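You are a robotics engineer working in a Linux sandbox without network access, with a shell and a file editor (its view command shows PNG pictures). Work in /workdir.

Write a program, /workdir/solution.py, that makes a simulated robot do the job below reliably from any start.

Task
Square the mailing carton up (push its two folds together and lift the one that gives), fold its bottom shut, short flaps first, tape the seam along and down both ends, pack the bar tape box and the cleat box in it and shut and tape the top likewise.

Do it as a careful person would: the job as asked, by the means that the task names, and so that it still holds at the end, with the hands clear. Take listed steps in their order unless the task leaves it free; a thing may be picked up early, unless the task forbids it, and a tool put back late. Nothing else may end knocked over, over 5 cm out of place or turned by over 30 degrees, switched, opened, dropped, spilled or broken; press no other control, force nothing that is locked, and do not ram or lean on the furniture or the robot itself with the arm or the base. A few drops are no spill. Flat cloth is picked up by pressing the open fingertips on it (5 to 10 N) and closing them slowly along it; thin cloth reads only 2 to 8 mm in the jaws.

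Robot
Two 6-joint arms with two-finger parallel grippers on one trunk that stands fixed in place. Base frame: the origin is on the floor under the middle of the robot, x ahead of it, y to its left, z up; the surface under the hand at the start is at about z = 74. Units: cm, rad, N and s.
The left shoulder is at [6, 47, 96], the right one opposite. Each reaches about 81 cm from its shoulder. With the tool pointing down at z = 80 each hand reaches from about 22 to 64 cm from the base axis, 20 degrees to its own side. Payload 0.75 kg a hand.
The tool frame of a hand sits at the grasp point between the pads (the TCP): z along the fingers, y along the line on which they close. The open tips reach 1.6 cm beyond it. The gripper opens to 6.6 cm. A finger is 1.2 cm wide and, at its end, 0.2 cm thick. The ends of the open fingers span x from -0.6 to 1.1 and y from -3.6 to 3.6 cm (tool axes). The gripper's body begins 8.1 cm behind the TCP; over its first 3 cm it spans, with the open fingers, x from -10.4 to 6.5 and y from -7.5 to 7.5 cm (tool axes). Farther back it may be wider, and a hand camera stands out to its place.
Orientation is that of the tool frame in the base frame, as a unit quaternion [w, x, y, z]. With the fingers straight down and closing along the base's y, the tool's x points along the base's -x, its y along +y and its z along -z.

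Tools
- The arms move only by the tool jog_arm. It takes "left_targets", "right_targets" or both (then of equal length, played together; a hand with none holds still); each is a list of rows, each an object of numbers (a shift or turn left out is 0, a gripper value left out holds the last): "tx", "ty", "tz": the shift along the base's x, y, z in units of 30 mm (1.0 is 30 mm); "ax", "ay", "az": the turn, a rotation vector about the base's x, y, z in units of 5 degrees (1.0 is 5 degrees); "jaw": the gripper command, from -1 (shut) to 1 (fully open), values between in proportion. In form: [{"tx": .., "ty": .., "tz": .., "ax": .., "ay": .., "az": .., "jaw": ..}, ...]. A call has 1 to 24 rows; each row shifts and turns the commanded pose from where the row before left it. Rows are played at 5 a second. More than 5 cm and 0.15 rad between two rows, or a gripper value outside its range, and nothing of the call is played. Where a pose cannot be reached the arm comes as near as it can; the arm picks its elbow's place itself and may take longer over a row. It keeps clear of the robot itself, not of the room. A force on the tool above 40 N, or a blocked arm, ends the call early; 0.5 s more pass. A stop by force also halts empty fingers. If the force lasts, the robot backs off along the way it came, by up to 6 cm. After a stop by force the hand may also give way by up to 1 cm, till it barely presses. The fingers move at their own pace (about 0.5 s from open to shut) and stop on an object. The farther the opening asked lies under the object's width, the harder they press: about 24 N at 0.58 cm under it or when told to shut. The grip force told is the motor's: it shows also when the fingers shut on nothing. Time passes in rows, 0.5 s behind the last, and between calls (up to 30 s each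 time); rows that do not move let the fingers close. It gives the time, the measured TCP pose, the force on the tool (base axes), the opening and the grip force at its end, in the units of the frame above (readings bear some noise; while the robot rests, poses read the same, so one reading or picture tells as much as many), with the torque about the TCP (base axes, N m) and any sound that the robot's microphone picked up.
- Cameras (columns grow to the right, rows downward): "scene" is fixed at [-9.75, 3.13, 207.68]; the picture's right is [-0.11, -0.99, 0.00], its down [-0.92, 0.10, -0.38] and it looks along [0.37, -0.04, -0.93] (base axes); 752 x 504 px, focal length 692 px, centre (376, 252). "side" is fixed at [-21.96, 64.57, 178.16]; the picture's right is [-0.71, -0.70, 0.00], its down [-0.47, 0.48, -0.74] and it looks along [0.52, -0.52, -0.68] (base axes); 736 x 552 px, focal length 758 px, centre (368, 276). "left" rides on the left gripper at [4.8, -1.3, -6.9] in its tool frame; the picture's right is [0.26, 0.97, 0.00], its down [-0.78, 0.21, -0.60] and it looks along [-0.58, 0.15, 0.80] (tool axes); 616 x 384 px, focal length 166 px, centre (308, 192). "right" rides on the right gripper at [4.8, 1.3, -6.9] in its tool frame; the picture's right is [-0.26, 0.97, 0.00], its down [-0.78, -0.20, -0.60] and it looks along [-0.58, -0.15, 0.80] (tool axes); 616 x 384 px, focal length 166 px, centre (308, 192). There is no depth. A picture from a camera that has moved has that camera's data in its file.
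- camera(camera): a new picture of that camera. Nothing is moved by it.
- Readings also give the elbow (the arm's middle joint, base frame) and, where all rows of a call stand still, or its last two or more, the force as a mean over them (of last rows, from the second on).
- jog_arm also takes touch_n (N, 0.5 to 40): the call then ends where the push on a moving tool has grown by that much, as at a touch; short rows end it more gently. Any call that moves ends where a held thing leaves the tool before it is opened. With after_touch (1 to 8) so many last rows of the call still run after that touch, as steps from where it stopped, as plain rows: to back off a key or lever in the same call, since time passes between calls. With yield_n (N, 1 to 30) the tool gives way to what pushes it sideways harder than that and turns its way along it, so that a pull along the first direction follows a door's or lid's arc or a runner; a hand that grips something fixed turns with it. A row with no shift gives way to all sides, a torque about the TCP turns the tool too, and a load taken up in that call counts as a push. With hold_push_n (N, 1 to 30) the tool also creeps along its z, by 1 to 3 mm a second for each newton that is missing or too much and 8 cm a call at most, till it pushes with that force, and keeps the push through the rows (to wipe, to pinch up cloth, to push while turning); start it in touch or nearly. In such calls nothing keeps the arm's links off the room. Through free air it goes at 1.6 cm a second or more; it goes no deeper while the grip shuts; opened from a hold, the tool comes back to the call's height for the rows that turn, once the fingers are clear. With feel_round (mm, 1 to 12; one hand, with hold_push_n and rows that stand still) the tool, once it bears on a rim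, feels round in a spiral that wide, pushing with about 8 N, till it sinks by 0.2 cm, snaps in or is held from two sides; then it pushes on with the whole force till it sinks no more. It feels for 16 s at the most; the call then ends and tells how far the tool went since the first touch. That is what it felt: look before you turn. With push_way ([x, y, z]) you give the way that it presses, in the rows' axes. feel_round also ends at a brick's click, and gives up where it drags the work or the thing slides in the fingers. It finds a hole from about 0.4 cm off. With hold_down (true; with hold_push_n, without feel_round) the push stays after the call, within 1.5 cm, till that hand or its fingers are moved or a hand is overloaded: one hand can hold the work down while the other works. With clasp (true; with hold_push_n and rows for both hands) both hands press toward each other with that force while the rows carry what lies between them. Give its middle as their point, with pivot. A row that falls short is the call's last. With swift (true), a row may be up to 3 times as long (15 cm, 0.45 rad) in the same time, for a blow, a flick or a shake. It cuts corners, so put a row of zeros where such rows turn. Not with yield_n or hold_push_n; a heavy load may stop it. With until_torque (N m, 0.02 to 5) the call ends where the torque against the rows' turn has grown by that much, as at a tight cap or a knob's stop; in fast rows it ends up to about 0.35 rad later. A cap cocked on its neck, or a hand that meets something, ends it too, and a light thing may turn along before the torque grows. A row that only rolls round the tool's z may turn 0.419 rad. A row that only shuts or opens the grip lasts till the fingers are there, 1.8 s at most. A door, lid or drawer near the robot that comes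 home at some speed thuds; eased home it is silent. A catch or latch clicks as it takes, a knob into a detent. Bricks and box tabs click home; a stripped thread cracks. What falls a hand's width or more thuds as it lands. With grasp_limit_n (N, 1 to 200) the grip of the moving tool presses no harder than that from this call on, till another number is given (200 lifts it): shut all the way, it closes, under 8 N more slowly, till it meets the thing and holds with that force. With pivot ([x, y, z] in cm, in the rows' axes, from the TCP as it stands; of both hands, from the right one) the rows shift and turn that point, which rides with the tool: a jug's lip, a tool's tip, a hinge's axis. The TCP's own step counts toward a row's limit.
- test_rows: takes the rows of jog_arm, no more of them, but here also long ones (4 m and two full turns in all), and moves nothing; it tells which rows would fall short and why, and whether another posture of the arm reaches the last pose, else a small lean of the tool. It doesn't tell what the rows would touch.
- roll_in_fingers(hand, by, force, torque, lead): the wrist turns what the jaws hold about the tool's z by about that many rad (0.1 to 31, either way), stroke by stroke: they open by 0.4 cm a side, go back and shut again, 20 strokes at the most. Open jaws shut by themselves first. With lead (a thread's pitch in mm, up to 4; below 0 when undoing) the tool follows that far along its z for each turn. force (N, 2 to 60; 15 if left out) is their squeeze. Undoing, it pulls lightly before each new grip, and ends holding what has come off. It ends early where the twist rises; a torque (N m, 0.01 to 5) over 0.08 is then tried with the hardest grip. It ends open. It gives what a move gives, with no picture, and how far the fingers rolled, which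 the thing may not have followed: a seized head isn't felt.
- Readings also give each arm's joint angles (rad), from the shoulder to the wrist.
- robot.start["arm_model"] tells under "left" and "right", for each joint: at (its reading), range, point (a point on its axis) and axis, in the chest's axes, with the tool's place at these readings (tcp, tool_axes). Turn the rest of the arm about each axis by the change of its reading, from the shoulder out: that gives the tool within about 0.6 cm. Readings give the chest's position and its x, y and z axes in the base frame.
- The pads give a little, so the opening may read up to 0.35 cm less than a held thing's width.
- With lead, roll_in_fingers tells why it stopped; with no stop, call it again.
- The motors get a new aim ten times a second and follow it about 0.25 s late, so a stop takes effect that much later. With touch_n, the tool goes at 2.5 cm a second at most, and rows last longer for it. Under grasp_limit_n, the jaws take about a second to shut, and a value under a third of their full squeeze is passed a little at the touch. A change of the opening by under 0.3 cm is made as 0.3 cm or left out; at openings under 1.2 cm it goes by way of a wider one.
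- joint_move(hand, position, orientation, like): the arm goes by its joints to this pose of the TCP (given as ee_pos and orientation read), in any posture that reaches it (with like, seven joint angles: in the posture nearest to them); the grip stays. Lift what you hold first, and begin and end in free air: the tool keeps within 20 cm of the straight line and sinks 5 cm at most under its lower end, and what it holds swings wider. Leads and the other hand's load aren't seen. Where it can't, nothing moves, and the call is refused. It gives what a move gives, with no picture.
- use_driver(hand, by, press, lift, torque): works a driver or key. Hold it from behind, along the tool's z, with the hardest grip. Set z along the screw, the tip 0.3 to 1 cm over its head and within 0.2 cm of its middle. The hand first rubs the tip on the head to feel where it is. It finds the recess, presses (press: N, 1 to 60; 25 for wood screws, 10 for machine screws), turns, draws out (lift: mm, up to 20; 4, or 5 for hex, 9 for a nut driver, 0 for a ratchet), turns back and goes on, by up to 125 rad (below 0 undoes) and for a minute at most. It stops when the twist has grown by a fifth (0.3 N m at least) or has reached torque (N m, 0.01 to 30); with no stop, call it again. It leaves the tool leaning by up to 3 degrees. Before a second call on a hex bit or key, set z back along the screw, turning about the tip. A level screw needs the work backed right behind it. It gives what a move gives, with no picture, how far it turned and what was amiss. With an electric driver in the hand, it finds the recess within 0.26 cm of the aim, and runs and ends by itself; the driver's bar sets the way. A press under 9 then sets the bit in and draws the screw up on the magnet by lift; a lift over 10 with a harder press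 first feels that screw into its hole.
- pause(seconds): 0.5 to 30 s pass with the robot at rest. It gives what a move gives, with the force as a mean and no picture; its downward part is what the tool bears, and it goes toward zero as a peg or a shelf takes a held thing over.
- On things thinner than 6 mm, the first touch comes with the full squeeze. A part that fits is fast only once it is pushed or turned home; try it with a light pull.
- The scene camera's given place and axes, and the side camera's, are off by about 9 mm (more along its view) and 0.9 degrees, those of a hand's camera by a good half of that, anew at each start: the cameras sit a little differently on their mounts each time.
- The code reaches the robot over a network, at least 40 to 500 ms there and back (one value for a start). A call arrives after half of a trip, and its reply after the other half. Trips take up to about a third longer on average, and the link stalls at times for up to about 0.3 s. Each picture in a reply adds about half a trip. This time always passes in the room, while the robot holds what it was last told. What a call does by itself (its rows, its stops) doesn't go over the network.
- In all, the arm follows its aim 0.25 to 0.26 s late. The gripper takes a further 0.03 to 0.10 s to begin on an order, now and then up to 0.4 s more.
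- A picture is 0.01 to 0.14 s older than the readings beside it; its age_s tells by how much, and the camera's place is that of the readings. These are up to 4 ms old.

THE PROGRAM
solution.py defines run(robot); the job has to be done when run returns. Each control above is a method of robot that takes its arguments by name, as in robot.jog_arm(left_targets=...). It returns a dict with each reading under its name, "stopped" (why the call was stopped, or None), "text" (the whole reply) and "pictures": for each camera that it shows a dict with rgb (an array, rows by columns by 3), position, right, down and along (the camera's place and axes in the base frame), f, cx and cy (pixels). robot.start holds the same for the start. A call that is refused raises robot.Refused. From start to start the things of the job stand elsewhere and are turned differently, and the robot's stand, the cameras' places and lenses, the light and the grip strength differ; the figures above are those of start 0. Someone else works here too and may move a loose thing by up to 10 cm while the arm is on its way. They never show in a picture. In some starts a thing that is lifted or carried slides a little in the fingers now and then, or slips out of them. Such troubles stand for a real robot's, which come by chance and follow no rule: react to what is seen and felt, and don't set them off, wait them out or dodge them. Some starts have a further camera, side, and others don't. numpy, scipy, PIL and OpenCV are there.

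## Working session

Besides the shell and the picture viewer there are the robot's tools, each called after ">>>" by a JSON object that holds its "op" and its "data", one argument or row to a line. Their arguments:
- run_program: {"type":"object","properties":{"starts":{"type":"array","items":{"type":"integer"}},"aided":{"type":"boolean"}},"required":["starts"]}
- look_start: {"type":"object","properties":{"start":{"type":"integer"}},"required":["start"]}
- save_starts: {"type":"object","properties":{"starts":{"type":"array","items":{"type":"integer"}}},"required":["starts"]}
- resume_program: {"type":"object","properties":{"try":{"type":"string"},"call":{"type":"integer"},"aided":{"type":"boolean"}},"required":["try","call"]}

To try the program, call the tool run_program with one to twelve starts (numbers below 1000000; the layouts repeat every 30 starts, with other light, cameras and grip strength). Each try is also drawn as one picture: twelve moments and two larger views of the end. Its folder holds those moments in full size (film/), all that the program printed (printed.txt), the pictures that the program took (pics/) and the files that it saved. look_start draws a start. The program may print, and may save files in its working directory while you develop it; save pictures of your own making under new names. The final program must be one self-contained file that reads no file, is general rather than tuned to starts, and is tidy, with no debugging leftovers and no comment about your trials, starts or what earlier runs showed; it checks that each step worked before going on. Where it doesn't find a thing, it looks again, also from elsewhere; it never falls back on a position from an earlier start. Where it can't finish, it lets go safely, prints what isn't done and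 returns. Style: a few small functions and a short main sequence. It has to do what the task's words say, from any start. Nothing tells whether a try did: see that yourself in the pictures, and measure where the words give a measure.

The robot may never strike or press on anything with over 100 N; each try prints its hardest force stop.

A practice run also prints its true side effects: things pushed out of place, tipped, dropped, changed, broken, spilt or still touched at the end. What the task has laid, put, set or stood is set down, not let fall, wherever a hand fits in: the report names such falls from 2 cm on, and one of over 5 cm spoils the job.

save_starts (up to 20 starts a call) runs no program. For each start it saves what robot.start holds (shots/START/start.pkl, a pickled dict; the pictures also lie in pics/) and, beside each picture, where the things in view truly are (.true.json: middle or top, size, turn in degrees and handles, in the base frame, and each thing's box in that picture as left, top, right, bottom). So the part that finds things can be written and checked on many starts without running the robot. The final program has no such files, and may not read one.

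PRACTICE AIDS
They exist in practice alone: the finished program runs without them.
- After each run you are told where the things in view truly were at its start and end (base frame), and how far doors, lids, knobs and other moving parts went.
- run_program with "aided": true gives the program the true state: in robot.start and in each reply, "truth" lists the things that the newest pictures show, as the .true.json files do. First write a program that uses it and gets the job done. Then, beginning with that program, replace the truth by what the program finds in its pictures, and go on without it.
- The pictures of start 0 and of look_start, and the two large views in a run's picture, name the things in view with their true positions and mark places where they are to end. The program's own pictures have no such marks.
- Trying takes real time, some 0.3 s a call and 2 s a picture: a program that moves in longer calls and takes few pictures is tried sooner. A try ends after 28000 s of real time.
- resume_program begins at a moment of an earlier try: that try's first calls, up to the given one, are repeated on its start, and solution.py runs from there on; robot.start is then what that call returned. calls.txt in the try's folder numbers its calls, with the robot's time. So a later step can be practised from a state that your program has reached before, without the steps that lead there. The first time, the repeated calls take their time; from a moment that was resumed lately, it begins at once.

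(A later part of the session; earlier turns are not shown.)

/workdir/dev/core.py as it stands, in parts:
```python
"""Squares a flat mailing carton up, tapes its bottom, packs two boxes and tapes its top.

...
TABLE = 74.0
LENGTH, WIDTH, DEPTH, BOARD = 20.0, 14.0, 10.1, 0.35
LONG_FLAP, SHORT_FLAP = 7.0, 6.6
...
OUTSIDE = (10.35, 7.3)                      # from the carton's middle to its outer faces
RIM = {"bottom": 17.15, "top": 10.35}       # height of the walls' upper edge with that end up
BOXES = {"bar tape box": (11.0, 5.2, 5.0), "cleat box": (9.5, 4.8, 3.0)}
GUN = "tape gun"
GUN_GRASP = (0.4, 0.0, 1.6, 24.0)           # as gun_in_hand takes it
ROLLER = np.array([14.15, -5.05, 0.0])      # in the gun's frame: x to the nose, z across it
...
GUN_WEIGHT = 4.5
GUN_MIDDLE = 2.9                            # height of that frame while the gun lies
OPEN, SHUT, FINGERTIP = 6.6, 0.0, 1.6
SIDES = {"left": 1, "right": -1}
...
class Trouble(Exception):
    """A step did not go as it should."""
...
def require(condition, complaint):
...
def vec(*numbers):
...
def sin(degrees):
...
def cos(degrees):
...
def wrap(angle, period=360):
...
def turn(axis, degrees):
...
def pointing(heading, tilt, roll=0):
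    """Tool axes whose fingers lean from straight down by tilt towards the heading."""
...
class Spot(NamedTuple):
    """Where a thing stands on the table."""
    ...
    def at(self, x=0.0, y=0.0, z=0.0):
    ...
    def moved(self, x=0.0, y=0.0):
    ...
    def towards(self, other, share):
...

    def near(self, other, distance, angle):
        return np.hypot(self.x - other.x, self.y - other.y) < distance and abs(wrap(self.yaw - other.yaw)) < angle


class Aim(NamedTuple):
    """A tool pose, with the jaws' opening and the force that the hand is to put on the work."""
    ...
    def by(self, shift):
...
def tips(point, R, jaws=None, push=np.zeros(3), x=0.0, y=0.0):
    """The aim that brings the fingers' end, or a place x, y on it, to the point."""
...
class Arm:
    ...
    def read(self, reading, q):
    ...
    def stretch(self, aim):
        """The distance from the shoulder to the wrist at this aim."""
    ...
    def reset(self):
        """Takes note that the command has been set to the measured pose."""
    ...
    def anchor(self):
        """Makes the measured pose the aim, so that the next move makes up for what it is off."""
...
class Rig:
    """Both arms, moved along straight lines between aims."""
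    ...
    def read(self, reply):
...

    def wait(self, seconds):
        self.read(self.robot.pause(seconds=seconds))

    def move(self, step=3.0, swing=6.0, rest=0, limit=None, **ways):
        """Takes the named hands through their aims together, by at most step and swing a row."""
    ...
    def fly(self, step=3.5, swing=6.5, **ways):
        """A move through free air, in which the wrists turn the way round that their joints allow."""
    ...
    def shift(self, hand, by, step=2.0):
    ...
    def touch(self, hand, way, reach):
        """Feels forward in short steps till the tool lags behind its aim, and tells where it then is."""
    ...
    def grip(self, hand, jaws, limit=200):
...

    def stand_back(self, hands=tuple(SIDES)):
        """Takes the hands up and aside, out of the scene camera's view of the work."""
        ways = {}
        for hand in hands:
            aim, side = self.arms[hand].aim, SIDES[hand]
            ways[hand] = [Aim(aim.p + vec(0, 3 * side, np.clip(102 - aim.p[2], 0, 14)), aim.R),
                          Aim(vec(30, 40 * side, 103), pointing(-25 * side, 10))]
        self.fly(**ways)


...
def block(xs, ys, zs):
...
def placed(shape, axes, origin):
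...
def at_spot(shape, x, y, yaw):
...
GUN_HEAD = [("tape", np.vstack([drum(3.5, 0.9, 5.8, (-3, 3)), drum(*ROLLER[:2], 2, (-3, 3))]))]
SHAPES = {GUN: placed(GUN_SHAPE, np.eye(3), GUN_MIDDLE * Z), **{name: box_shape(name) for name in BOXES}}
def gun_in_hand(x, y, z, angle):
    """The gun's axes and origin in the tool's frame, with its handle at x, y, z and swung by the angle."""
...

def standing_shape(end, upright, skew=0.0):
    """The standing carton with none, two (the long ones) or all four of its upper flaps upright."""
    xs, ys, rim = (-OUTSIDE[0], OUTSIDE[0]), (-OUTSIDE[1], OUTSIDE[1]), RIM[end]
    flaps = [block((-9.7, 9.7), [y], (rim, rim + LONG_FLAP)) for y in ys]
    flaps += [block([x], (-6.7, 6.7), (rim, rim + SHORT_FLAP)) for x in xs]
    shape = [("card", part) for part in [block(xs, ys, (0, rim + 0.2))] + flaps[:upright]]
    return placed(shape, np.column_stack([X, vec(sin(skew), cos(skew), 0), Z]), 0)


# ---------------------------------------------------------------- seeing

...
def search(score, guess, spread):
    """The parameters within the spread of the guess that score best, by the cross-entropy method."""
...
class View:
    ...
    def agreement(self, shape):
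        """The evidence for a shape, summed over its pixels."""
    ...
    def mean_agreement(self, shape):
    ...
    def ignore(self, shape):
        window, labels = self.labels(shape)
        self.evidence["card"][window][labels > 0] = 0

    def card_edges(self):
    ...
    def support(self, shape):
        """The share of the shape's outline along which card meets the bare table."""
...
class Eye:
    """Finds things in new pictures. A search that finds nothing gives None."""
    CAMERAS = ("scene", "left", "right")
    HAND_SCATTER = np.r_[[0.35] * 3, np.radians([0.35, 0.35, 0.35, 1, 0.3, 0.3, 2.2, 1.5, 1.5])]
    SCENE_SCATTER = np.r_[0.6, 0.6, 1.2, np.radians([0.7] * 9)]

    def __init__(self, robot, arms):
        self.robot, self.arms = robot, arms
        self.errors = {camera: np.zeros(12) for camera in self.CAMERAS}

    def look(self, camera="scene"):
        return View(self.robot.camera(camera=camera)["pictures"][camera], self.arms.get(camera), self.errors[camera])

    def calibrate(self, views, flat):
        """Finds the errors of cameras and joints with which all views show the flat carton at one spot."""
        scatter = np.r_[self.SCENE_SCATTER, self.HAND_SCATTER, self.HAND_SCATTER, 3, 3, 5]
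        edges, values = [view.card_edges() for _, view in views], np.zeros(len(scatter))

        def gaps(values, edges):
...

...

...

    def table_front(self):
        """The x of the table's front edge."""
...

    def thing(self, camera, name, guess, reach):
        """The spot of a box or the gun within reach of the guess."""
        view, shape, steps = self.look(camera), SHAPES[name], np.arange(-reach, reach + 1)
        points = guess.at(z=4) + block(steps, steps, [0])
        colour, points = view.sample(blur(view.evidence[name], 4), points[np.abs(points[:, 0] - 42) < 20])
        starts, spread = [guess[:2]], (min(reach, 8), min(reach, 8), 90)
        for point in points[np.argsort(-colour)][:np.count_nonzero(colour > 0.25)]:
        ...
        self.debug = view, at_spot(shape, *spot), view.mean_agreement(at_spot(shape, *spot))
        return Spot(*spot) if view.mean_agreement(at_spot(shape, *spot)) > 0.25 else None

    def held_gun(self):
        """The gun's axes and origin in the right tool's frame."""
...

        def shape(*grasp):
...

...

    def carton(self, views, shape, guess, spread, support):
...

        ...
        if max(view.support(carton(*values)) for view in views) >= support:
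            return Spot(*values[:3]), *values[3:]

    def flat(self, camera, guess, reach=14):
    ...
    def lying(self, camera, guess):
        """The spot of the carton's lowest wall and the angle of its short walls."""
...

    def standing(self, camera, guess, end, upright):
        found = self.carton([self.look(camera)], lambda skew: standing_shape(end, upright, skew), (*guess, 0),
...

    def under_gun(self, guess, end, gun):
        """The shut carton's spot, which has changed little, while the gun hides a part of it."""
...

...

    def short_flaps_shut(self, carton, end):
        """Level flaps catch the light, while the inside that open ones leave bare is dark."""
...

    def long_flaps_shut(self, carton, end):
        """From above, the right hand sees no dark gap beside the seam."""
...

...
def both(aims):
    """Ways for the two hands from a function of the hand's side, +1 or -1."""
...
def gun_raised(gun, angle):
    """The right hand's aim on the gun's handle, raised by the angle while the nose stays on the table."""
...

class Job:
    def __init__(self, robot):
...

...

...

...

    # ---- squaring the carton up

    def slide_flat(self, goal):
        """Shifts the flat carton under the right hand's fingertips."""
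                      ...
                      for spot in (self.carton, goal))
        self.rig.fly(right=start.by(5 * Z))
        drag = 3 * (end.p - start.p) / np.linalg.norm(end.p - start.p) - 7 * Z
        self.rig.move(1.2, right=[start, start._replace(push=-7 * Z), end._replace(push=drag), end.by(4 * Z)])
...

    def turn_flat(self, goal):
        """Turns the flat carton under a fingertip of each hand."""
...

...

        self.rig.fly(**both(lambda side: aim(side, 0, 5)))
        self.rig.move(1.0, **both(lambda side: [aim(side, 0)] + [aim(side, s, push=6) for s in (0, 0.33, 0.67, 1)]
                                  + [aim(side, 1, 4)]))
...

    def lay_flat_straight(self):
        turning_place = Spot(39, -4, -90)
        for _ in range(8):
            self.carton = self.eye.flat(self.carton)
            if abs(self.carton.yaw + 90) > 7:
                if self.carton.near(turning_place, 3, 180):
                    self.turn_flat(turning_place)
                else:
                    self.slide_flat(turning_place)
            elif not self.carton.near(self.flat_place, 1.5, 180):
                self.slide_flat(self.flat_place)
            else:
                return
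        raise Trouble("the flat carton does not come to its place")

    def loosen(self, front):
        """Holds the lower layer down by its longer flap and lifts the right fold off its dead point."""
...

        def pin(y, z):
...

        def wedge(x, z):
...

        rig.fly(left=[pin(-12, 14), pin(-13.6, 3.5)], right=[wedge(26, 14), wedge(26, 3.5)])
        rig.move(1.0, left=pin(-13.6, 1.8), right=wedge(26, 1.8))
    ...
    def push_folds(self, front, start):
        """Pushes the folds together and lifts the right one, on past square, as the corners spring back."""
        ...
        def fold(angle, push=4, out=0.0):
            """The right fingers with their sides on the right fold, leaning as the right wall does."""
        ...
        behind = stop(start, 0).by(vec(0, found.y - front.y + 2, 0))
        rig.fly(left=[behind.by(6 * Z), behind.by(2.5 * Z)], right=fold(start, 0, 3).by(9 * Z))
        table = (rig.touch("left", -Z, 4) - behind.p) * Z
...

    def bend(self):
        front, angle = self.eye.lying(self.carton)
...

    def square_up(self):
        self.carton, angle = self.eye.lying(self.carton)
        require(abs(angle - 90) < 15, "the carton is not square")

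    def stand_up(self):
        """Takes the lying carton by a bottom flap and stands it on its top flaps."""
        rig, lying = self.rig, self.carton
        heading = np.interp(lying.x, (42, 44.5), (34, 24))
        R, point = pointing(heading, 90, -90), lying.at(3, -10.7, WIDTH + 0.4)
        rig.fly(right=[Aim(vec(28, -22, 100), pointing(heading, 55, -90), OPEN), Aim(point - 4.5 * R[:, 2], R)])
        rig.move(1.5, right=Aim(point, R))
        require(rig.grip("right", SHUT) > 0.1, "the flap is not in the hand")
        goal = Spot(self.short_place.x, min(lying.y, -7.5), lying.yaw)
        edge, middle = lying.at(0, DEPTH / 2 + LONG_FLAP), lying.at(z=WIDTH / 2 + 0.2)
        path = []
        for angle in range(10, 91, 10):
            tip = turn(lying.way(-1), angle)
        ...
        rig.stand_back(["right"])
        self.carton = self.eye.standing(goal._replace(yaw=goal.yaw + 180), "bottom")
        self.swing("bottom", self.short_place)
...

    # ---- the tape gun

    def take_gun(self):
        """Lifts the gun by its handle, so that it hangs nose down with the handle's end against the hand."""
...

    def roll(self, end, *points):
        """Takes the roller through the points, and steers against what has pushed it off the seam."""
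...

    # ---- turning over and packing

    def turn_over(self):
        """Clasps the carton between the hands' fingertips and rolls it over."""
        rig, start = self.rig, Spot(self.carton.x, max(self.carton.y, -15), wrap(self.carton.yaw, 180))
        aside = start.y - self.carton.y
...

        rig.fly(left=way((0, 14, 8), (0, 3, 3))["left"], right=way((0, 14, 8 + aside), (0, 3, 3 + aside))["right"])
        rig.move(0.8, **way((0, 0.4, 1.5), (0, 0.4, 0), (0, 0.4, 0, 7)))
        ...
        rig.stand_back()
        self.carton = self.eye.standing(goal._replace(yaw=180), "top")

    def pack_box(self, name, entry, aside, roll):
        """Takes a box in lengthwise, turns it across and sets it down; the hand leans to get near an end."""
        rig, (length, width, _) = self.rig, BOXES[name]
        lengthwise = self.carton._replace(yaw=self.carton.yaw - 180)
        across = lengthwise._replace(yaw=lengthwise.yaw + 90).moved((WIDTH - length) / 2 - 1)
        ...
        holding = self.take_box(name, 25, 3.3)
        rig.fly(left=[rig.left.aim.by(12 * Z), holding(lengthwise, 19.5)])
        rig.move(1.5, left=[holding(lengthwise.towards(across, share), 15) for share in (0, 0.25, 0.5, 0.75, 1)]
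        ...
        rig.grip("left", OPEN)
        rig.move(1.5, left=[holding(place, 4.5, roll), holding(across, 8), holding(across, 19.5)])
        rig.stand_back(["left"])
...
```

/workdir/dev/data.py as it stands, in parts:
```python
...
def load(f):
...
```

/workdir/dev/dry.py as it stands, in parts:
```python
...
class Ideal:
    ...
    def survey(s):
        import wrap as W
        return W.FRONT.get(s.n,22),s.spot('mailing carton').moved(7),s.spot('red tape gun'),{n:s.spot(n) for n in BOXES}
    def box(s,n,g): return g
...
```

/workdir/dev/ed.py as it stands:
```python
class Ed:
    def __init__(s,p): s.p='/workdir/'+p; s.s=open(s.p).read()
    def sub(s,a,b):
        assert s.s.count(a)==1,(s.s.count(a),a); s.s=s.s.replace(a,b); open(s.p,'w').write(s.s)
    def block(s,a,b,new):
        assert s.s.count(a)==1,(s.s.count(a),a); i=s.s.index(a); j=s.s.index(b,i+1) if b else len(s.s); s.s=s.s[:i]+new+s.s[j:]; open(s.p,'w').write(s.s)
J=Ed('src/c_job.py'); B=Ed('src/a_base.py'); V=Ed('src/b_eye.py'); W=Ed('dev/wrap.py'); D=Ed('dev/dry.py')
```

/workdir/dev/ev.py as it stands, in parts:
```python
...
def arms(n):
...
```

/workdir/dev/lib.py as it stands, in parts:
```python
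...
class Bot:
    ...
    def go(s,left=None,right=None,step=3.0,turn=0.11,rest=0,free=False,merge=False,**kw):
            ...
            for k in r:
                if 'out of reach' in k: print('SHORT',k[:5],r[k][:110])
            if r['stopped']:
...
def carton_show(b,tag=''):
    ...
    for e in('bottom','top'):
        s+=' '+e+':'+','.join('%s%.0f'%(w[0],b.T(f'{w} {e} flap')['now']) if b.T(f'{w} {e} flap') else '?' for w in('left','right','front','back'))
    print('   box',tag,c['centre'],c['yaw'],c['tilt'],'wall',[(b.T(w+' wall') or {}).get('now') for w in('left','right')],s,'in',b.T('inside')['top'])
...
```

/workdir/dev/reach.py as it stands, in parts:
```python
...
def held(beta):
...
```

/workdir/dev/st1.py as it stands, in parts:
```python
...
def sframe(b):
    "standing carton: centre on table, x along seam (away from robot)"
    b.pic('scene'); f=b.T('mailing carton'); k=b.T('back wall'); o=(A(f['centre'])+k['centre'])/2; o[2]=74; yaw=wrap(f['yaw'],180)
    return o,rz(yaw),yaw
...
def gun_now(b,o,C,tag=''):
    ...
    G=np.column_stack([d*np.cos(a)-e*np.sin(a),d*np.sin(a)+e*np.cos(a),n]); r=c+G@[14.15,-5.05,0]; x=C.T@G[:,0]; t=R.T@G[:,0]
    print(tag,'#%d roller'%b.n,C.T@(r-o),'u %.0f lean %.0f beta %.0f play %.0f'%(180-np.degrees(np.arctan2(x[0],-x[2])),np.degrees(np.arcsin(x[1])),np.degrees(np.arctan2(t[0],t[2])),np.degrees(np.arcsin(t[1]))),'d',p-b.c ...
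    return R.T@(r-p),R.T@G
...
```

```bash
cd /workdir; PYTHONPATH=dev python3 - <<'E'
from ed import *
V.block("def standing_shape(","# ---------------------------------------------------------------- seeing",'''def standing_shape(end, flaps, skew=0.0, *leans):
    """The standing carton; its upper flaps are all "open", "long" ones only, these "bent" in, or "shut"."""
    xs, ys, rim = (-OUTSIDE[0], OUTSIDE[0]), (-OUTSIDE[1], OUTSIDE[1]), RIM[end]
    parts = [block(xs, ys, (0, rim + 0.2))]
    if flaps != "shut":
        parts += [block((-9.7, 9.7), [0], (0, LONG_FLAP)) @ turn(X, np.sign(y) * abs(lean)).T + (0, y, rim)
                  for y, lean in zip(ys, leans or (0, 0))]
    if flaps == "open":
        parts += [block([x], (-6.7, 6.7), (rim, rim + SHORT_FLAP)) for x in xs]
    return placed([("card", part) for part in parts], np.column_stack([X, vec(sin(skew), cos(skew), 0), Z]), 0)


''')
V.sub('''        self.evidence["card"][window][labels > 0] = 0
''','''        for evidence in self.evidence.values():
            evidence[window][labels > 0] = 0
''')
V.sub('''    def thing(self, camera, name, guess, reach):
        """The spot of a box or the gun within reach of the guess."""
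        view, shape, steps = self.look(camera), SHAPES[name], np.arange(-reach, reach + 1)
''','''    def thing(self, camera, name, guess, reach):
        """The spot of a box or the gun within reach of the guess."""
        view, shape, steps = self.look(camera), SHAPES[name], np.arange(-reach, reach + 1)
        if name != GUN:
            view.ignore(at_spot(placed(GUN_HEAD, np.eye(3), GUN_MIDDLE * Z), *self.last_seen[GUN]))
''')
V.sub('''        return Spot(*spot) if view.mean_agreement(at_spot(shape, *spot)) > 0.25 else None
''','''        if view.mean_agreement(at_spot(shape, *spot)) > 0.25:
            self.last_seen[name] = Spot(*spot)
            return Spot(*spot)
''')
V.sub('''        self.errors = {camera: np.zeros(12) for camera in self.CAMERAS}
''','''        self.errors = {camera: np.zeros(12) for camera in self.CAMERAS}
        self.last_seen = {}
''')
V.sub('''            return Spot(*values[:3]), *values[3:]
''','''            self.last_seen["carton"] = shape(*values[3:]), Spot(*values[:3])
            return Spot(*values[:3]), *values[3:]
''')
V.block("    def standing(","    def short_flaps_shut(",'''    def standing(self, camera, guess, end, flaps):
        give = {"open": [25] * (end == "bottom"), "bent": [0, 90, 90]}.get(flaps, [])
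        found = self.carton([self.look(camera)], lambda *more: standing_shape(end, flaps, *more),
                            (*guess, *np.zeros(len(give))), (14, 14, 45, *give), 0.3)
        return found and found[0]

    def under_gun(self, guess, end, gun):
        """The shut carton's spot, which has changed little, while the gun hides a part of it."""
        views, hand = [self.look("scene"), self.look("right")], self.arms["right"].pose
        for view in views:
            view.ignore(placed(placed(GUN_HEAD, *gun), hand.R, hand.p))
        return self.carton(views, lambda: standing_shape(end, "shut"), guess, (3, 3, 8), 0)[0]

    def unmoved(self):
        """Whether the carton fits the scene picture about as well where it was last seen as anywhere near."""
        view, (shape, spot) = self.look(), self.last_seen["carton"]
        best = Spot(*search(lambda *spot: view.agreement(at_spot(shape, *spot)), spot, (12, 12, 25)))
        self.debug = view, at_spot(shape, *best), view.support(at_spot(shape, *best)), view.support(at_spot(shape, *spot)), np.subtract(best, spot)
        return best.near(spot, 1.5, 5) or view.support(at_spot(shape, *best)) < view.support(at_spot(shape, *spot)) + 0.15

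''')
B.sub('''    def near(self, other, distance, angle):
        return np.hypot(self.x - other.x, self.y - other.y) < distance and abs(wrap(self.yaw - other.yaw)) < angle
''','''    def near(self, other, distance, angle=180):
        return np.hypot(self.x - other.x, self.y - other.y) < distance and abs(wrap(self.yaw - other.yaw)) <= angle
''')
B.sub('''    def wait(self''','''    def set_offsets(self, offsets):
        for hand, arm in self.arms.items():
            measured, arm.offsets = arm.q - arm.offsets, offsets[hand]
            arm.read(arm.reading, measured)
            arm.anchor()

    def wait(self''')
J.block("class Job:","    # ---- squaring the carton up",'''def lookout(hand, point, distance=27):
    """An aim from which the hand's camera looks down on the point."""
    R = pointing(np.degrees(np.arctan2(point[1] - 47 * SIDES[hand], point[0] - 6)), 25)
    return Aim(point - R @ vec(2, 0, distance), R, OPEN)


class Job:
    """The steps of the job. Each begins with a look, so that it can be tried again after a mishap."""
    CALIBRATION_POSES = {"left": [(37, 7, 96, -70, 55, 40), (46, 4, 93, -100, 60, -10), (37, -13, 94, -70, 45, 30),
                                  (44, 7, 93, -80, 50, -120), (24, -5, 104, -30, 35, 0)],
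                         "right": [(30, -6, 92, -40, 55, -30), (32, -28, 96, 20, 35, 30), (35, -29, 97, 50, 45, -20),
                                   (46, -25, 97, 110, 10, -60), (40, -54, 96, 80, 50, 80)]}
    PARKING = {"cleat box": Spot(35.5, 27, -90), "bar tape box": Spot(52, 27, -90)}

    def __init__(self, robot):
        self.rig = Rig(robot)
        self.eye = Eye(robot, self.rig.arms)
        self.carton = Spot(44, -10, -90)
        self.end = self.flaps = None        # of the standing carton: the end that is up, and its flaps' state
        self.things = dict.fromkeys(SHAPES)
        self.gun_home = self.gun_grasp = self.front = None
        self.held = None                    # the hand that carries something, and how to put that down

    def recover(self):
        """Puts down what a hand still holds and takes both hands out of the way."""
        rig, held, self.held = self.rig, self.held, None
        with suppress(Trouble):
            if held and rig.grip(held[0], None) > 1:
                held[1]()
        rig.right.load = 0.0
        for hand, arm in rig.arms.items():
            with suppress(Trouble):
                rig.grip(hand, max(3.3, min(OPEN, arm.opening + 2)))
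                rig.shift(hand, 2 * Z - 3 * arm.aim.R[:, 2])
        for hand in SIDES:
            with suppress(Trouble):
                rig.stand_back([hand])

    # ---- looking

    def see(self, finder, *details):
        """What the finder makes of the carton in the scene picture, or else in a hand's."""
        found = finder("scene", self.carton, *details)
        for hand in ("right", "left"):
            if not found and self.rig.arms[hand].aim.p[2] > 100:
                self.rig.fly(**{hand: lookout(hand, self.carton.at(z=12 if self.end else 3), 30)})
                found = finder(hand, self.carton, *details)
                self.rig.stand_back([hand])
        require(found, "the carton is not to be seen as it should be")
        return found

    def locate(self):
        self.carton = self.see(self.eye.standing, self.end, self.flaps)

    def approach(self, **ways):
        """Flies to the carton and makes sure that nobody has moved it meanwhile."""
        self.rig.fly(**ways)
        require(self.eye.unmoved(), "the carton has been moved")

    def seek(self, name):
        """Finds a box or the gun anywhere on the table, in the end with the hand that is to take it."""
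        hand = "right" if name == GUN else "left"
        guess = self.eye.thing("scene", name, Spot(44, -15, 0), 55)
        for place in [guess] * bool(guess) + [Spot(44, y * SIDES[hand], 0) for y in (52, 28, 5)]:
            with suppress(Trouble):
                self.rig.fly(**{hand: lookout(hand, place.at())})
                self.things[name] = self.eye.thing(hand, name, place, 20)
            if self.things[name]:
                return
        raise Trouble(f"the {name} is not to be seen")

    def reach_for(self, name, hand, grasp):
        """Comes down over a thing, looking again and again, and gives the aim to grasp it."""
        for _ in range(4):
            if not self.things[name]:
                self.seek(name)
            for height, reach in ((11, 12), (5, 3)):
                believed = self.things[name]
                aim = grasp(believed)
                self.rig.fly(**{hand: aim.by(height * (Z - aim.R[:, 2]) / 2)._replace(jaws=OPEN)})
                seen = self.things[name] = self.eye.thing(hand, name, believed, reach)
                if not (seen and seen.near(believed, 2, 12)):
                    self.rig.shift(hand, (13 - height) * Z)
                    break
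            else:
                return grasp(seen)
        raise Trouble(f"the {name} does not stay in its place")

    # ---- getting ready

    def survey(self):
        """Finds the carton, learns from it how far cameras and joints are off, and finds the rest."""
        rig, eye, views = self.rig, self.eye, []
        aside = both(lambda side: Aim(vec(12, 20 * side, 104), pointing(-78 * side, 0), OPEN))
        rig.fly(**aside)
        self.carton = self.see(eye.flat, 30)
        for hand, poses in self.CALIBRATION_POSES.items():
            for pose in poses:
                rig.fly(**{hand: Aim(vec(*pose[:3]), pointing(*pose[3:]))})
                views.append((hand, eye.look(hand)))
            rig.fly(**{hand: [lookout(hand, vec(40, 20 * SIDES[hand], TABLE + 3)), aside[hand]]})
        require(eye.unmoved(), "the carton has been moved")
        eye.calibrate(views + [("scene", eye.look())], self.carton)
        rig.set_offsets({hand: eye.errors[hand][6:] for hand in SIDES})
        self.front = eye.table_front()
        self.seek(GUN)
        self.gun_home = self.things[GUN]
        for name in BOXES:
            self.things[name] = eye.thing("scene", name, Spot(44, -15, 0), 55)
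        rig.stand_back()

    def take_box(self, name, least_tilt=0, ahead=0.0):
        """Lifts a box with the left hand; gives the hand's aim for it as a function of where it is to be."""
        rig = self.rig

        def lengthwise(box):
            return box._replace(yaw=wrap(box.yaw + 45, 180) - 45)

        def grasp(box):
            """The most upright grasp across the box that the arm reaches with ease."""
            aims = [tips(lengthwise(box).at(ahead, 0, BOXES[name][2] - 1.4), pointing(lengthwise(box).yaw, tilt))
                    for tilt in range(least_tilt, 55, 5)]
            return next((aim for aim in aims if rig.left.stretch(aim) < 57), aims[-1])

        def holding(spot, z, roll=0):
            axes = turn(Z, spot.yaw) @ turn(X, roll)
            return Aim(spot.at(z=z) + axes @ offset, axes @ turn(Z, -box.yaw) @ hand.R)

        def park():
            rig.fly(left=[rig.left.aim.by((102 - rig.left.aim.p[2]) * Z), holding(self.PARKING[name], 7)])
            self.set_down(name, holding)

        rig.move(1.5, left=self.reach_for(name, "left", grasp))
        require(2.5 < rig.grip("left", SHUT, limit=12) < 5.9, f"the {name} is not in the hand")
        box, hand, self.held = lengthwise(self.things[name]), rig.left.pose, ("left", park)
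        offset = (turn(Z, -box.yaw) @ (hand.p - box.at())) * (1, 0, 1)
        rig.shift("left", 8 * Z - 3 * hand.R[:, 2] * (1, 1, 0))
        return holding

    def set_down(self, name, holding):
        rig, place = self.rig, self.PARKING[name]
        rig.move(1.5, left=holding(place, 0.8))
        rig.touch("left", -Z, 2.5)
        rig.grip("left", OPEN)
        self.held = None
        rig.shift("left", 9 * Z)
        self.things[name] = self.eye.thing("left", name, place, 10)

    def clear_table(self):
        """Takes the boxes out of the way of the work."""
        for name, place in self.PARKING.items():
            if not (self.things[name] and self.things[name].near(place, 3)):
                holding = self.take_box(name)
                self.rig.fly(left=holding(place, 7))
                self.set_down(name, holding)
        self.rig.stand_back(["left"])

''')
J.sub("        self.rig.fly(right=start.by(5 * Z))\n","        self.approach(right=start.by(5 * Z))\n")
J.sub("        self.rig.fly(**both(lambda side: aim(side, 0, 5)))\n","        self.approach(**both(lambda side: aim(side, 0, 5)))\n")
J.block("    def lay_flat_straight(","    def loosen(",'''    def lay_flat_straight(self):
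        turning_place, place = Spot(39, -4, -90), Spot(max(44.5, self.front + 16), -9, -90)
        for _ in range(10):
            self.carton = self.see(self.eye.flat)
            if abs(self.carton.yaw + 90) <= 7:
                if self.carton.near(place, 1.5):
                    return
                self.slide_flat(place)
            elif self.carton.near(turning_place, 3):
                self.turn_flat(turning_place)
            else:
                self.slide_flat(turning_place)
        raise Trouble("the flat carton does not come to its place")

''')
J.sub("        rig.fly(left=[pin(-12, 14), pin(-13.6, 3.5)], right=[wedge(26, 14), wedge(26, 3.5)])","        self.approach(left=[pin(-12, 14), pin(-13.6, 3.5)], right=[wedge(26, 14), wedge(26, 3.5)])")
J.sub("        rig.fly(left=[behind.by(6 * Z), behind.by(2.5 * Z)], right=fold(start, 0, 3).by(9 * Z))","        self.approach(left=[behind.by(6 * Z), behind.by(2.5 * Z)], right=fold(start, 0, 3).by(9 * Z))")
J.block("    def bend(","    def stand_up(",'''    def square_up(self):
        for _ in range(7):
            self.carton, angle = self.see(self.eye.lying)
            if angle > 82:
                return
            if angle > 4.5:
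                self.push_folds(self.carton, angle + 3 * (angle < 12))
            else:
                self.carton = self.carton.moved(WIDTH / 2)
                self.lay_flat_straight()
                self.carton = self.carton.moved(-WIDTH / 2)
                self.loosen(self.carton)
            self.rig.stand_back()
        raise Trouble("the carton does not get square")

''')
J.sub('''        rig, lying = self.rig, self.carton
        heading''','''        rig, lying = self.rig, self.see(self.eye.lying)[0]
        heading''')
J.sub("        rig.fly(right=[Aim(vec(28, -22, 100), pointing(heading, 55, -90), OPEN), Aim(point - 4.5 * R[:, 2], R)])","        self.approach(right=[Aim(vec(28, -22, 100), pointing(heading, 55, -90), OPEN), Aim(point - 4.5 * R[:, 2], R)])")
J.sub("goal = Spot(self.short_place.x, min(lying.y, -7.5), lying.yaw)","goal = Spot(40, min(lying.y, -7.5), lying.yaw)")
J.block('''        self.carton = self.eye.standing(goal._replace(yaw=goal.yaw + 180), "bottom")''',"    # ---- the tape gun",'''        self.carton, self.end, self.flaps = goal._replace(yaw=goal.yaw + 180), "bottom", "open"
        self.locate()

    # ---- shutting an end

    def swing(self, goal):
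        """Carries the carton to a place by one of its upright long flaps."""
        rig = self.rig

        def aim(spot, lift):
            return Aim(spot.at(-4, WIDTH / 2, RIM[self.end] + 5.5 + lift), pointing(spot.yaw, 10, 180))

        for _ in range(4):
            self.locate()
            if self.carton.near(goal, 2.5, 7):
                return
            self.approach(right=aim(self.carton, 5)._replace(jaws=4.5))
            rig.move(1.5, right=aim(self.carton, 0))
            require(rig.grip("right", SHUT) > 0.1, "the flap is not in the hand")
            start, self.carton = self.carton, goal
            rig.move(1.5, right=[aim(start.towards(goal, share), 1.5) for share in np.linspace(0, 1, 7)])
            rig.move(0.7, right=aim(goal, 0))
            rig.grip("right", 3.3)
            rig.shift("right", 5 * Z)
            rig.stand_back(["right"])
        raise Trouble("the carton does not come to its place")

    def fold_short_flaps(self):
        """Folds both short flaps in at once and pinches them far past level, so that they stay level."""
        rig = self.rig

        def way(*points, jaws=OPEN):
            def aims(side):
                R = turn(self.carton.way(0, 1), 8 * side) @ pointing(self.carton.yaw - 90, 15)
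                return [tips(self.carton.at(side * (LENGTH / 2 - inward), -2.5, RIM[self.end] + z), R, jaws)
                        for inward, z in points]
            return both(aims)

        self.swing(Spot(40, -6 if self.end == "bottom" else -1.5, 90))
        self.approach(**way((-6, 10)))
        rig.move(1.0, **way((-6, 4.8), (-1.5, 4.6), (0.8, 3), (1, 0), (1, -3.4)))
        self.flaps = "long"
        with suppress(Slipped):
            rig.move(rest=3, limit=200, **way((0.5, -3.4), jaws=1.7))
        rig.wait(3)
        rig.move(rest=2, **way((1, -3.4)))
        rig.move(2.0, **way((1, 3), (0, 10)))
        rig.stand_back()
        self.locate()
        require(self.eye.covered(self.carton, self.end), "a short flap is not shut")

    def holding(self, x, y, z, down=0, inward=0):
        """The left hand's aim with its nearer fingertip over the carton."""
        R = pointing(-64, 52)
        return tips(self.carton.at(-x, -y, RIM[self.end] + 0.25 + z), R, OPEN, self.carton.way(0, inward, -down),
                    y=-3.3 * np.sign(R[0, 1]))

    def fold_long_flaps(self):
        """Folds both long flaps in at once and leaves a left fingertip on each."""
        rig, left = self.rig, self.holding

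        def right(x, y, z, down=0, inward=0):
            return tips(self.carton.at(-x, y, RIM[self.end] + 0.25 + z), pointing(self.carton.yaw - 100, 40), SHUT,
                        self.carton.way(0, -inward, -down))

        if self.flaps == "long":
            self.swing(Spot(max(38.5, self.front + 8.5), -16.5, 178))
        else:
            self.flaps = "bent"
            self.locate()
        arc = [(WIDTH / 2 - 5 * sin(a) - 0.3 * cos(a), 5 * cos(a) - 0.3 * sin(a), 3.5 * sin(a), 3 * cos(a))
               for a in (20, 40, 58)]
        self.approach(left=[left(0, 15, 12), left(0, 10, 5)], right=[right(0, 11, 12), right(0, 10, 5)])
        self.flaps = "shut"
        rig.move(1.0, left=[left(0, *place) for place in arc], right=[right(0, *place) for place in arc])
        rig.move(1.0, right=[right(0, 3, 0.8, 4), right(0, 3.2, 0, 9)])
        rig.move(1.0, left=[left(-2.5, 1, 2.2, 2), left(-3.5, -2.2, 2, 2), left(-3.5, -2.2, 0, 20)])
        rig.move(right=[right(0, 3.4, 2), right(0, 5, 8)])
        rig.fly(right=Aim(self.carton.at(-6, 4, RIM[self.end] + 12), pointing(self.carton.yaw - 60, 10), OPEN))
        shut = self.eye.seam_shut(self.carton, self.end)
        rig.stand_back(["right"])
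        require(shut, "a long flap is not shut")
        self.locate()

''')
J.block("    def take_gun(","    def roll(",'''    def grasp_gun(self):
        rig, left_at = self.rig, self.things[GUN]
        rig.move(1.2, right=self.reach_for(GUN, "right", lambda gun: gun_raised(gun, 0)))
        require(1.7 < rig.grip("right", SHUT, limit=11) < 2.8, "the gun is not in the hand")
        if left_at and not left_at.near(self.things[GUN], 2.5):     # its user has given it a new place
            self.gun_home = self.things[GUN]
        return self.things[GUN]

    def take_gun(self):
        """Lifts the gun by its handle, so that it hangs nose down with the handle's end against the hand."""
        rig, gun = self.rig, self.grasp_gun()
        rig.right.load, self.things[GUN] = GUN_WEIGHT, None
        self.held, self.gun_grasp = ("right", self.return_gun), gun_in_hand(*GUN_GRASP)
        raised = gun_raised(gun, 45).by(2 * Z)
        seated = raised._replace(R=pointing(gun.yaw + 180, -30))
        rig.move(1.5, 4, rest=2, right=[gun_raised(gun, angle) for angle in (15, 30, 45)] + [raised, seated])
        rig.grip("right", SHUT)
        rig.shift("right", 8 * Z)

    def return_gun(self):
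        """Sets the gun's nose on the table and lets the gun swing down to lie as it did."""
        rig, home = self.rig, self.gun_home
        rig.shift("right", max(0, TABLE + RIM[self.end] + 22 - rig.right.aim.p[2]) * Z)
        rig.fly(2, 4.5, right=gun_raised(home, 45).by(6 * Z))
        rig.move(1.5, 4, right=gun_raised(home, 35))
        rig.right.load, self.held = 0.0, None
        with suppress(Slipped):
            rig.move(1.5, 4, rest=2, limit=11, right=[gun_raised(home, 18), gun_raised(home, 0).by(-0.3 * Z)])
        self.let_go_of_gun()

    def let_go_of_gun(self):
        self.rig.grip("right", OPEN)
        self.rig.shift("right", 11 * Z)
        self.things[GUN] = self.eye.thing("right", GUN, self.gun_home, 12)

    def straighten_gun(self):
        for _ in range(3):
            if self.things[GUN] and self.things[GUN].near(self.gun_home, 3, 15):
                return self.rig.stand_back(["right"])
            gun = self.grasp_gun()
            gun = gun._replace(yaw=self.gun_home.yaw + wrap(gun.yaw - self.gun_home.yaw))
            self.rig.move(1.2, 4, right=[gun_raised(gun.towards(self.gun_home, share), 4) for share in (0, 0.5, 1)]
                          + [gun_raised(self.gun_home, 0)])
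            self.let_go_of_gun()
        raise Trouble("the gun is not back in its place")

    def rolling(self, x, z, pitch, down=0):
        """The right hand's aim with the roller x beyond the carton's middle and z above its lid."""
        along, across = self.carton.way(-1), self.carton.way(0, -1)
        gun = turn(along, 3) @ np.column_stack([cos(pitch) * Z + sin(pitch) * along,
                                                sin(pitch) * Z - cos(pitch) * along, -across])
        axes, origin = self.gun_grasp
        R = gun @ axes.T
        return Aim(self.carton.at(-x, 0, RIM[self.end] + 0.25 + z) - R @ (origin + axes @ ROLLER), R, push=-down * Z)

''')
J.block("    def roll(","    # ---- turning over and packing",'''    def roll(self, *points):
        """Takes the roller through the points, and steers against what has pushed it off the seam."""
        arm, across, (axes, origin) = self.rig.right, self.carton.way(0, 1), self.gun_grasp
        self.rig.move(1.0, 3.0, rest=2, right=[self.rolling(*point) for point in points])
        aside = (arm.pose.p - arm.aim.p + (arm.pose.R - arm.aim.R) @ (origin + axes @ ROLLER)) @ across
        arm.bias[:3] -= 0.7 * aside * across

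    def sight_roller(self):
        self.gun_grasp = self.eye.held_gun()
        self.carton = self.eye.under_gun(self.carton, self.end, self.gun_grasp)

    def press_on_wall(self, x, z, pitch):
        """Moves the roller in from x till the wrist feels it press with 5 N; tells the x aimed at."""
        arm, inward = self.rig.right, -np.sign(x)
        self.roll((x - 2.5 * inward, z, pitch))
        self.roll((x, z, pitch))
        free = arm.torque
        for x in x + inward * np.arange(2, 10, 0.6):
            self.roll((x, z, pitch))
            lever = (arm.pose.p[2] - TABLE - RIM[self.end] - z) / 100
            if abs((arm.torque - free) @ self.carton.way(0, 1)) > 5.2 * lever:
                return x
        raise Trouble("the roller does not meet the end wall")

    def roll_lid(self, *stops):
        """Rolls along the seam, and keeps the pressure by following the lid's height as it is felt."""
        arm, z = self.rig.right, 1.2
        for x in stops:
            self.roll((x, z, 163, 12))
            if x > -7:
                z += np.clip(arm.pose.p[2] - arm.aim.p[2], -1, 1)
        return z - 1.2

    def lay_strip(self):
        """Tapes up the far end, along the seam and down the near end, where the blade cuts the strip off."""
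        rig = self.rig
        rig.fly(2, 4.5, right=[self.rolling(14, 5, 165).by(-18 * Y), self.rolling(15.5, 3, 165)])
        self.sight_roller()
        self.roll((16, 1, 170))
        x = self.press_on_wall(13.5, -4.6, 175)
        self.roll((x, -3, 175))
        self.roll((x, -1, 175))
        self.roll((12, 2.4, 168), (8.5, 2.4, 165))
        self.roll_lid(8, 5)
        rig.move(1.5, left=[self.holding(-3.5, -2.2, 2), self.holding(-1, 5, 2), self.holding(-1, 5, 0, 20)])
        self.sight_roller()
        lid = self.roll_lid(2, -2, -6, -14)
        self.roll((-14.5, lid, 145), (-15.5, lid - 1, 120))
        self.sight_roller()
        x = self.press_on_wall(-13.5, -1, 120)
        self.roll((x, -3.4, 120))
        self.roll((-10, -5.5, 140), (-12, -5.5, 155), (-18, -3, 155), (-18, 5, 160))

    def check_tape(self):
        rig, rim = self.rig, RIM[self.end]
        self.locate()
        carton = self.carton
        require(self.eye.taped("scene", carton, [((x - 1, x + 1), [rim + 0.2]) for x in range(-8, 9, 4)]),
                "the seam is not taped all along")
        for side, aim in ((1, Aim(carton.at(17, 3, rim + 2), pointing(50, 25, -45))),
                          (-1, Aim(carton.at(-20, 4, rim + 1), pointing(190, -30)))):
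            rig.fly(right=[Aim(carton.at(0, 14, rim + 9), pointing(70, 30)), aim.by(7 * Z), aim])
            taped = self.eye.taped("right", carton, [([side * OUTSIDE[0]], (rim - 2.6, rim - 1.4))])
            rig.shift("right", 7 * Z)
            require(taped, "the tape does not go down an end")
        rig.stand_back(["right"])

    def shut_and_tape(self):
        self.fold_long_flaps()
        self.take_gun()
        self.lay_strip()
        self.return_gun()
        self.rig.stand_back()
        self.check_tape()

''')
J.sub('''        rig, start = self.rig, Spot(self.carton.x''','''        self.locate()
        rig, start = self.rig, Spot(self.carton.x''')
J.sub('''        rig.fly(left=way((0, 14, 8), (0, 3, 3))["left"]''','''        self.approach(left=way((0, 14, 8), (0, 3, 3))["left"]''')
J.sub('''        self.carton = self.eye.standing(goal._replace(yaw=180), "top")
''','''        self.carton = goal._replace(yaw=180)
        self.locate()
        require(not self.eye.covered(self.carton, "bottom"), "the carton has not turned over")
        self.end, self.flaps = "top", "open"
''')
J.sub('''        rig, (length, width, _) = self.rig, BOXES[name]
''','''        self.swing(Spot(40, 0, 90))
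        rig, (length, width, _) = self.rig, BOXES[name]
''')
J.sub("        rig.fly(left=[rig.left.aim.by(12 * Z), holding(lengthwise, 19.5)])","        self.approach(left=[rig.left.aim.by(12 * Z), holding(lengthwise, 19.5)])")
J.block('''        rig.move(1.5, left=[holding(place, 4.5, roll)''',None,'''        self.held = self.things[name] = None
        rig.move(1.5, left=[holding(place, 4.5, roll), holding(across, 8), holding(across, 19.5)])
        packed = self.eye.packed(name, self.carton)
        rig.stand_back(["left"])
        require(packed, f"the {name} is not in the carton")


def steps(job):
    return [("find the things", job.survey),
            ("move the boxes aside", job.clear_table),
            ("square the carton up", job.square_up),
            ("stand it on end", job.stand_up),
            ("fold the bottom's short flaps", job.fold_short_flaps),
            ("shut and tape the bottom", job.shut_and_tape),
            ("lay the gun straight", job.straighten_gun),
            ("turn the carton over", job.turn_over),
            ("pack the cleat box", lambda: job.pack_box("cleat box", -2, -4.9, -18)),
            ("pack the bar tape box", lambda: job.pack_box("bar tape box", 1.5, 0.5, 0)),
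            ("fold the top's short flaps", job.fold_short_flaps),
            ("shut and tape the top", job.shut_and_tape),
            ("put the gun back straight", job.straighten_gun)]


def attempt(job, name, step, tries=4):
    for _ in range(tries):
        try:
            step()
            return True
        except Trouble as trouble:
            print(f"{name}: {trouble}")
            job.recover()
    return False


def run(robot):
    job = Job(robot)
    todo = steps(job)
    while todo and attempt(job, *todo[0]):
        todo.pop(0)
    print("Not done: " + "; ".join(name for name, _ in todo) if todo else "Done.")
''')
V.sub("    def short_flaps_shut(self, carton, end):","    def covered(self, carton, end):")
V.sub("    def long_flaps_shut(self, carton, end):","    def seam_shut(self, carton, end):")
E
cat > dev/wrap.py <<'E'
"development wrapper: logging, checkpoints, comparison with the truth"
import sys,pickle,traceback,os,cv2,numpy as np,core,time
from core import *
np.set_printoptions(precision=2,suppress=True,linewidth=220,floatmode='maxprec')
A=np.array
NAMES='survey clear square stand short1 tape1 gun1 over cleat bar short2 tape2 gun2'.split()
class Proxy:
    def __init__(s,rb): s.rb=rb; s.start=rb.start; s.Refused=rb.Refused; s.n=0; s.truth={}; s.last=rb.start; s.note(rb.start); s.fresh=set(); s.tag='x'
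    def note(s,r):
        s.fresh=set()
        for t in r.get('truth') or []: s.truth[t['name']]=t; s.fresh.add(t['name'])
    def call(s,f,**k):
        r=getattr(s.rb,f)(**k); s.n+=1; s.note(r)
        if f!='camera': s.last=r
        else:
            d=dict(r['pictures'][k['camera']]); name='%03d_%s_%s'%(s.n,s.tag,k['camera']); cv2.imwrite(name+'.png',d.pop('rgb')[...,::-1]); j=s.job
            pickle.dump(dict(cam=d,name=k['camera'],truth={k:s.truth[k] for k in s.fresh},all=dict(s.truth),errors=j.eye.errors,seen=dict(j.eye.last_seen),args=getattr(s,'args',()),carton=j.carton,end=j.end,flaps=j.flaps,
                readings={h:(a.reading.p,a.reading.R,a.q-a.offsets) for h,a in j.rig.arms.items()}),open(name+'.pk','wb'))
        for k in r:
            if 'out of reach' in k: print('  SHORT',s.n,k[:5],r[k][:90])
        if r.get('stopped'): print('  STOP',s.n,r['stopped'][:100])
        if r.get('sound'): print('  SOUND',s.n,r['sound'])
        return r
    def jog_arm(s,**k): return s.call('jog_arm',**k)
    def pause(s,**k): return s.call('pause',**k)
    def camera(s,**k): return s.call('camera',**k)
    def T(s,n): return s.truth.get(n) or s.truth.get('mailing carton '+n) or s.truth.get('red '+n)
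def flaps(P,e): return ','.join('%.0f'%P.T(f'{w} {e} flap')['now'] if f'mailing carton {w} {e} flap' in P.fresh else '?' for w in('left','right','front','back'))
def wall(P): return next((abs(k-P.T(w+' wall')['now']) for w,k in(('left',0),('right',0),('back',180)) if f'mailing carton {w} wall' in P.fresh),-1)
def state(P):
    c=P.T('mailing carton'); return f"box {c['centre']} yaw {c['yaw']:.0f} tilt {c['tilt']} wall {wall(P)} b:{flaps(P,'bottom')} t:{flaps(P,'top')}" if c else ''
def gun_frame(P,R):
    g=P.T('red tape gun'); c=A(g['centre']); d=c-g['handles'][0]; d/=np.linalg.norm(d); n=np.cross(d,-R[:,1]); n/=np.linalg.norm(n); e=np.cross(n,d); a=np.arctan2(1.73,9.37)
    G=np.column_stack([d*np.cos(a)-e*np.sin(a),d*np.sin(a)+e*np.cos(a),n]); return c+G@ROLLER,G
def spot(P,n): t=P.T(n); return Spot(*t['centre'][:2],t['yaw'])
def stands(P,yaw):
    c=(A(P.T('mailing carton')['centre'])+P.T('back wall')['centre'])/2 if {'mailing carton','mailing carton back wall'}<=P.fresh else P.T('inside')['top']
    return Spot(c[0],c[1],yaw+wrap(P.T('inside')['yaw']-yaw,180))
def f1(v): return '('+','.join('%.1f'%x for x in v)+')'
def f2(v): return ','.join('%.2f'%x for x in np.ravel(v))
def cmp(v,t,p=360): return f1(v)+' e'+f1((v[0]-t[0],v[1]-t[1],wrap(v[2]-t[2],p))) if v else 'NONE true'+f1(t)
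def report(P,job,m,a,v):
    d=getattr(job.eye,'debug',None)
    if m=='thing': return a[0][0]+' '+a[1][:3]+' q%.2f '%d[2]+(cmp(v,spot(P,a[1])) if P.T(a[1]) else f1(v) if v else 'NONE')
    if m=='flat': return 'q%.2f '%d[2]+cmp(v,spot(P,'mailing carton').moved(7))
    if m=='lying': return 'q%.2f '%d[2]+cmp(v and v[0],spot(P,'mailing carton'))+' a%.0f/%.0f'%(d[3][3],wall(P))
    if m in('standing','under_gun'): return 'q%.2f '%d[2]+cmp(v,stands(P,job.carton.yaw))+' w%.0f '%wall(P)+flaps(P,job.end)
    if m=='held_gun':
        h=job.rig.right.pose; t='q%.2f '%d[2]+f1(d[3])
        return t+(' e'+f1(h.p+h.R@(v[1]+v[0]@ROLLER)-gun_frame(P,h.R)[0]) if 'red tape gun' in P.fresh else '')
    if m=='unmoved': return f'{v} {f2(d[2:4])} {f1(d[4])}'
    if m=='calibrate': return f2(d[0])+' flat'+f1(d[1])+' '+' '.join(f1(np.degrees(job.eye.errors[h][6:])) for h in SIDES)
    if m=='packed': return f'{v} {f2(d[0])} {d[1]} '+' '.join(f"{P.T(n)['centre']} {P.T(n)['tilt']}" for n in BOXES if n in P.fresh)
    if m=='table_front': return v
    return f'{v} {f2(d)}'
def spy(P,job,m):
    real=getattr(Eye,m)
    def f(s,*a):
        P.tag,P.args=m,(a if m!='calibrate' else ()); v=None
        try: v=real(s,*a); return v
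        finally:
            P.tag='x'
            try: print('  ',P.n,m,report(P,job,m,a,v))
            except Exception as e: print('  ',P.n,m,v,repr(e)[:40])
    setattr(Eye,m,f)
def run(robot,cfg):
    sys.stdout=open('log.txt','w',buffering=1); P=Proxy(robot); job=P.job=Job(P); t0=time.time()
    if 'from' in cfg:
        ck=pickle.load(open(cfg['from'],'rb')); P.n=ck['n']; P.truth=ck['truth']; job.__dict__.update(ck['job']); job.eye.__dict__.update(ck['eye'])
        if 'call' in cfg: P.n=int(cfg['call']); job.rig.set_offsets({h:job.eye.errors[h][6:] for h in SIDES}); [a.reset() for a in job.rig.arms.values()]
        else:
            for h,a in job.rig.arms.items(): a.__dict__.update(ck['arms'][h])
        cfg['step']=cfg.get('at',cfg['step'])
    for m in 'thing flat lying standing under_gun held_gun unmoved calibrate packed table_front covered seam_shut taped'.split(): spy(P,job,m)
    watch=cfg.get('watch','').split(','); move=Rig.move; cur=['x']
    def logged(s,*a,**k):
        try: move(s,*a,**k)
        finally:
            fr=[f for f in traceback.extract_stack() if f.filename.endswith('core.py') and f.name not in('fly','shift','grip','move','stand_back','roll','run','<lambda>','touch','approach')]
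            w=cur[0] in watch or any(f.name in watch for f in fr); r=P.last; t=''
            for h in SIDES:
                if h in k:
                    m=s.arms[h]; t+=f" {h[0].upper()} {np.round(m.pose.p,1)} d{np.round(m.pose.p-m.aim.p,1)} F{np.round(r[h+'_force'])} T{m.torque} w{m.opening}"
            line=f"#{P.n} {fr[-1].name if fr else ''}:{fr[-1].lineno if fr else ''}{t}"; open('moves.txt','a').write(line+'\n')
            if w and not any(f.name in('fly','stand_back') for f in traceback.extract_stack()):
                P.tag='w'; P.camera(camera=cfg.get('cam','scene')); print(line)
                if job.held and job.held[0]=='right' and 'right' in k and 'red tape gun' in P.fresh:
                    p,G=gun_frame(P,s.right.pose.R); c=stands(P,job.carton.yaw); C=turn(Z,c.yaw+180); x=C.T@G[:,0]; t=s.right.pose.R.T@G[:,0]
                    print('      roller',np.round(C.T@(p-c.at(z=RIM[job.end]+.25)),1),'u %.0f lean %.0f beta %.0f'%(180-np.degrees(np.arctan2(x[0],-x[2])),np.degrees(np.arcsin(x[1])),np.degrees(np.arctan2(t[0],t[2]))),f1(c))
                else: print('     ',state(P),*([(P.T(n)['centre'],P.T(n)['yaw'],P.T(n)['tilt']) for n in BOXES if n in P.fresh] if cur[0] in('cleat','bar','short2') else []))
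    def split(s,*a,**k):
        hs=[h for h in SIDES if h in k]; fr=[f.name for f in traceback.extract_stack()]
        if all(isinstance(k[h],list) for h in hs) and set(fr)&set(cfg.get('split','').split(',')) and 'fly' not in fr:
            for i in range(max(len(k[h]) for h in hs)): logged(s,*a,**{**k,**{h:k[h][min(i,len(k[h])-1)] for h in hs}})
        else: logged(s,*a,**k)
    Rig.move=split
    go='from' not in cfg
    def traced(step):
        def f():
            try: step()
            except Trouble as e:
                print('  TROUBLE',P.n,[(f.name,f.lineno) for f in traceback.extract_tb(e.__traceback__)[1:] if f.filename.endswith('core.py')][:4]); P.tag='trouble'; P.camera(camera='scene'); raise
        return f
    try:
        if "x" in cfg: exec(cfg["x"],globals(),dict(job=job,P=P,rig=job.rig))
        for name,(_,step) in zip(NAMES,steps(job)):
            go=go or name==cfg['step']
            if not go: continue
            cur[0]=name
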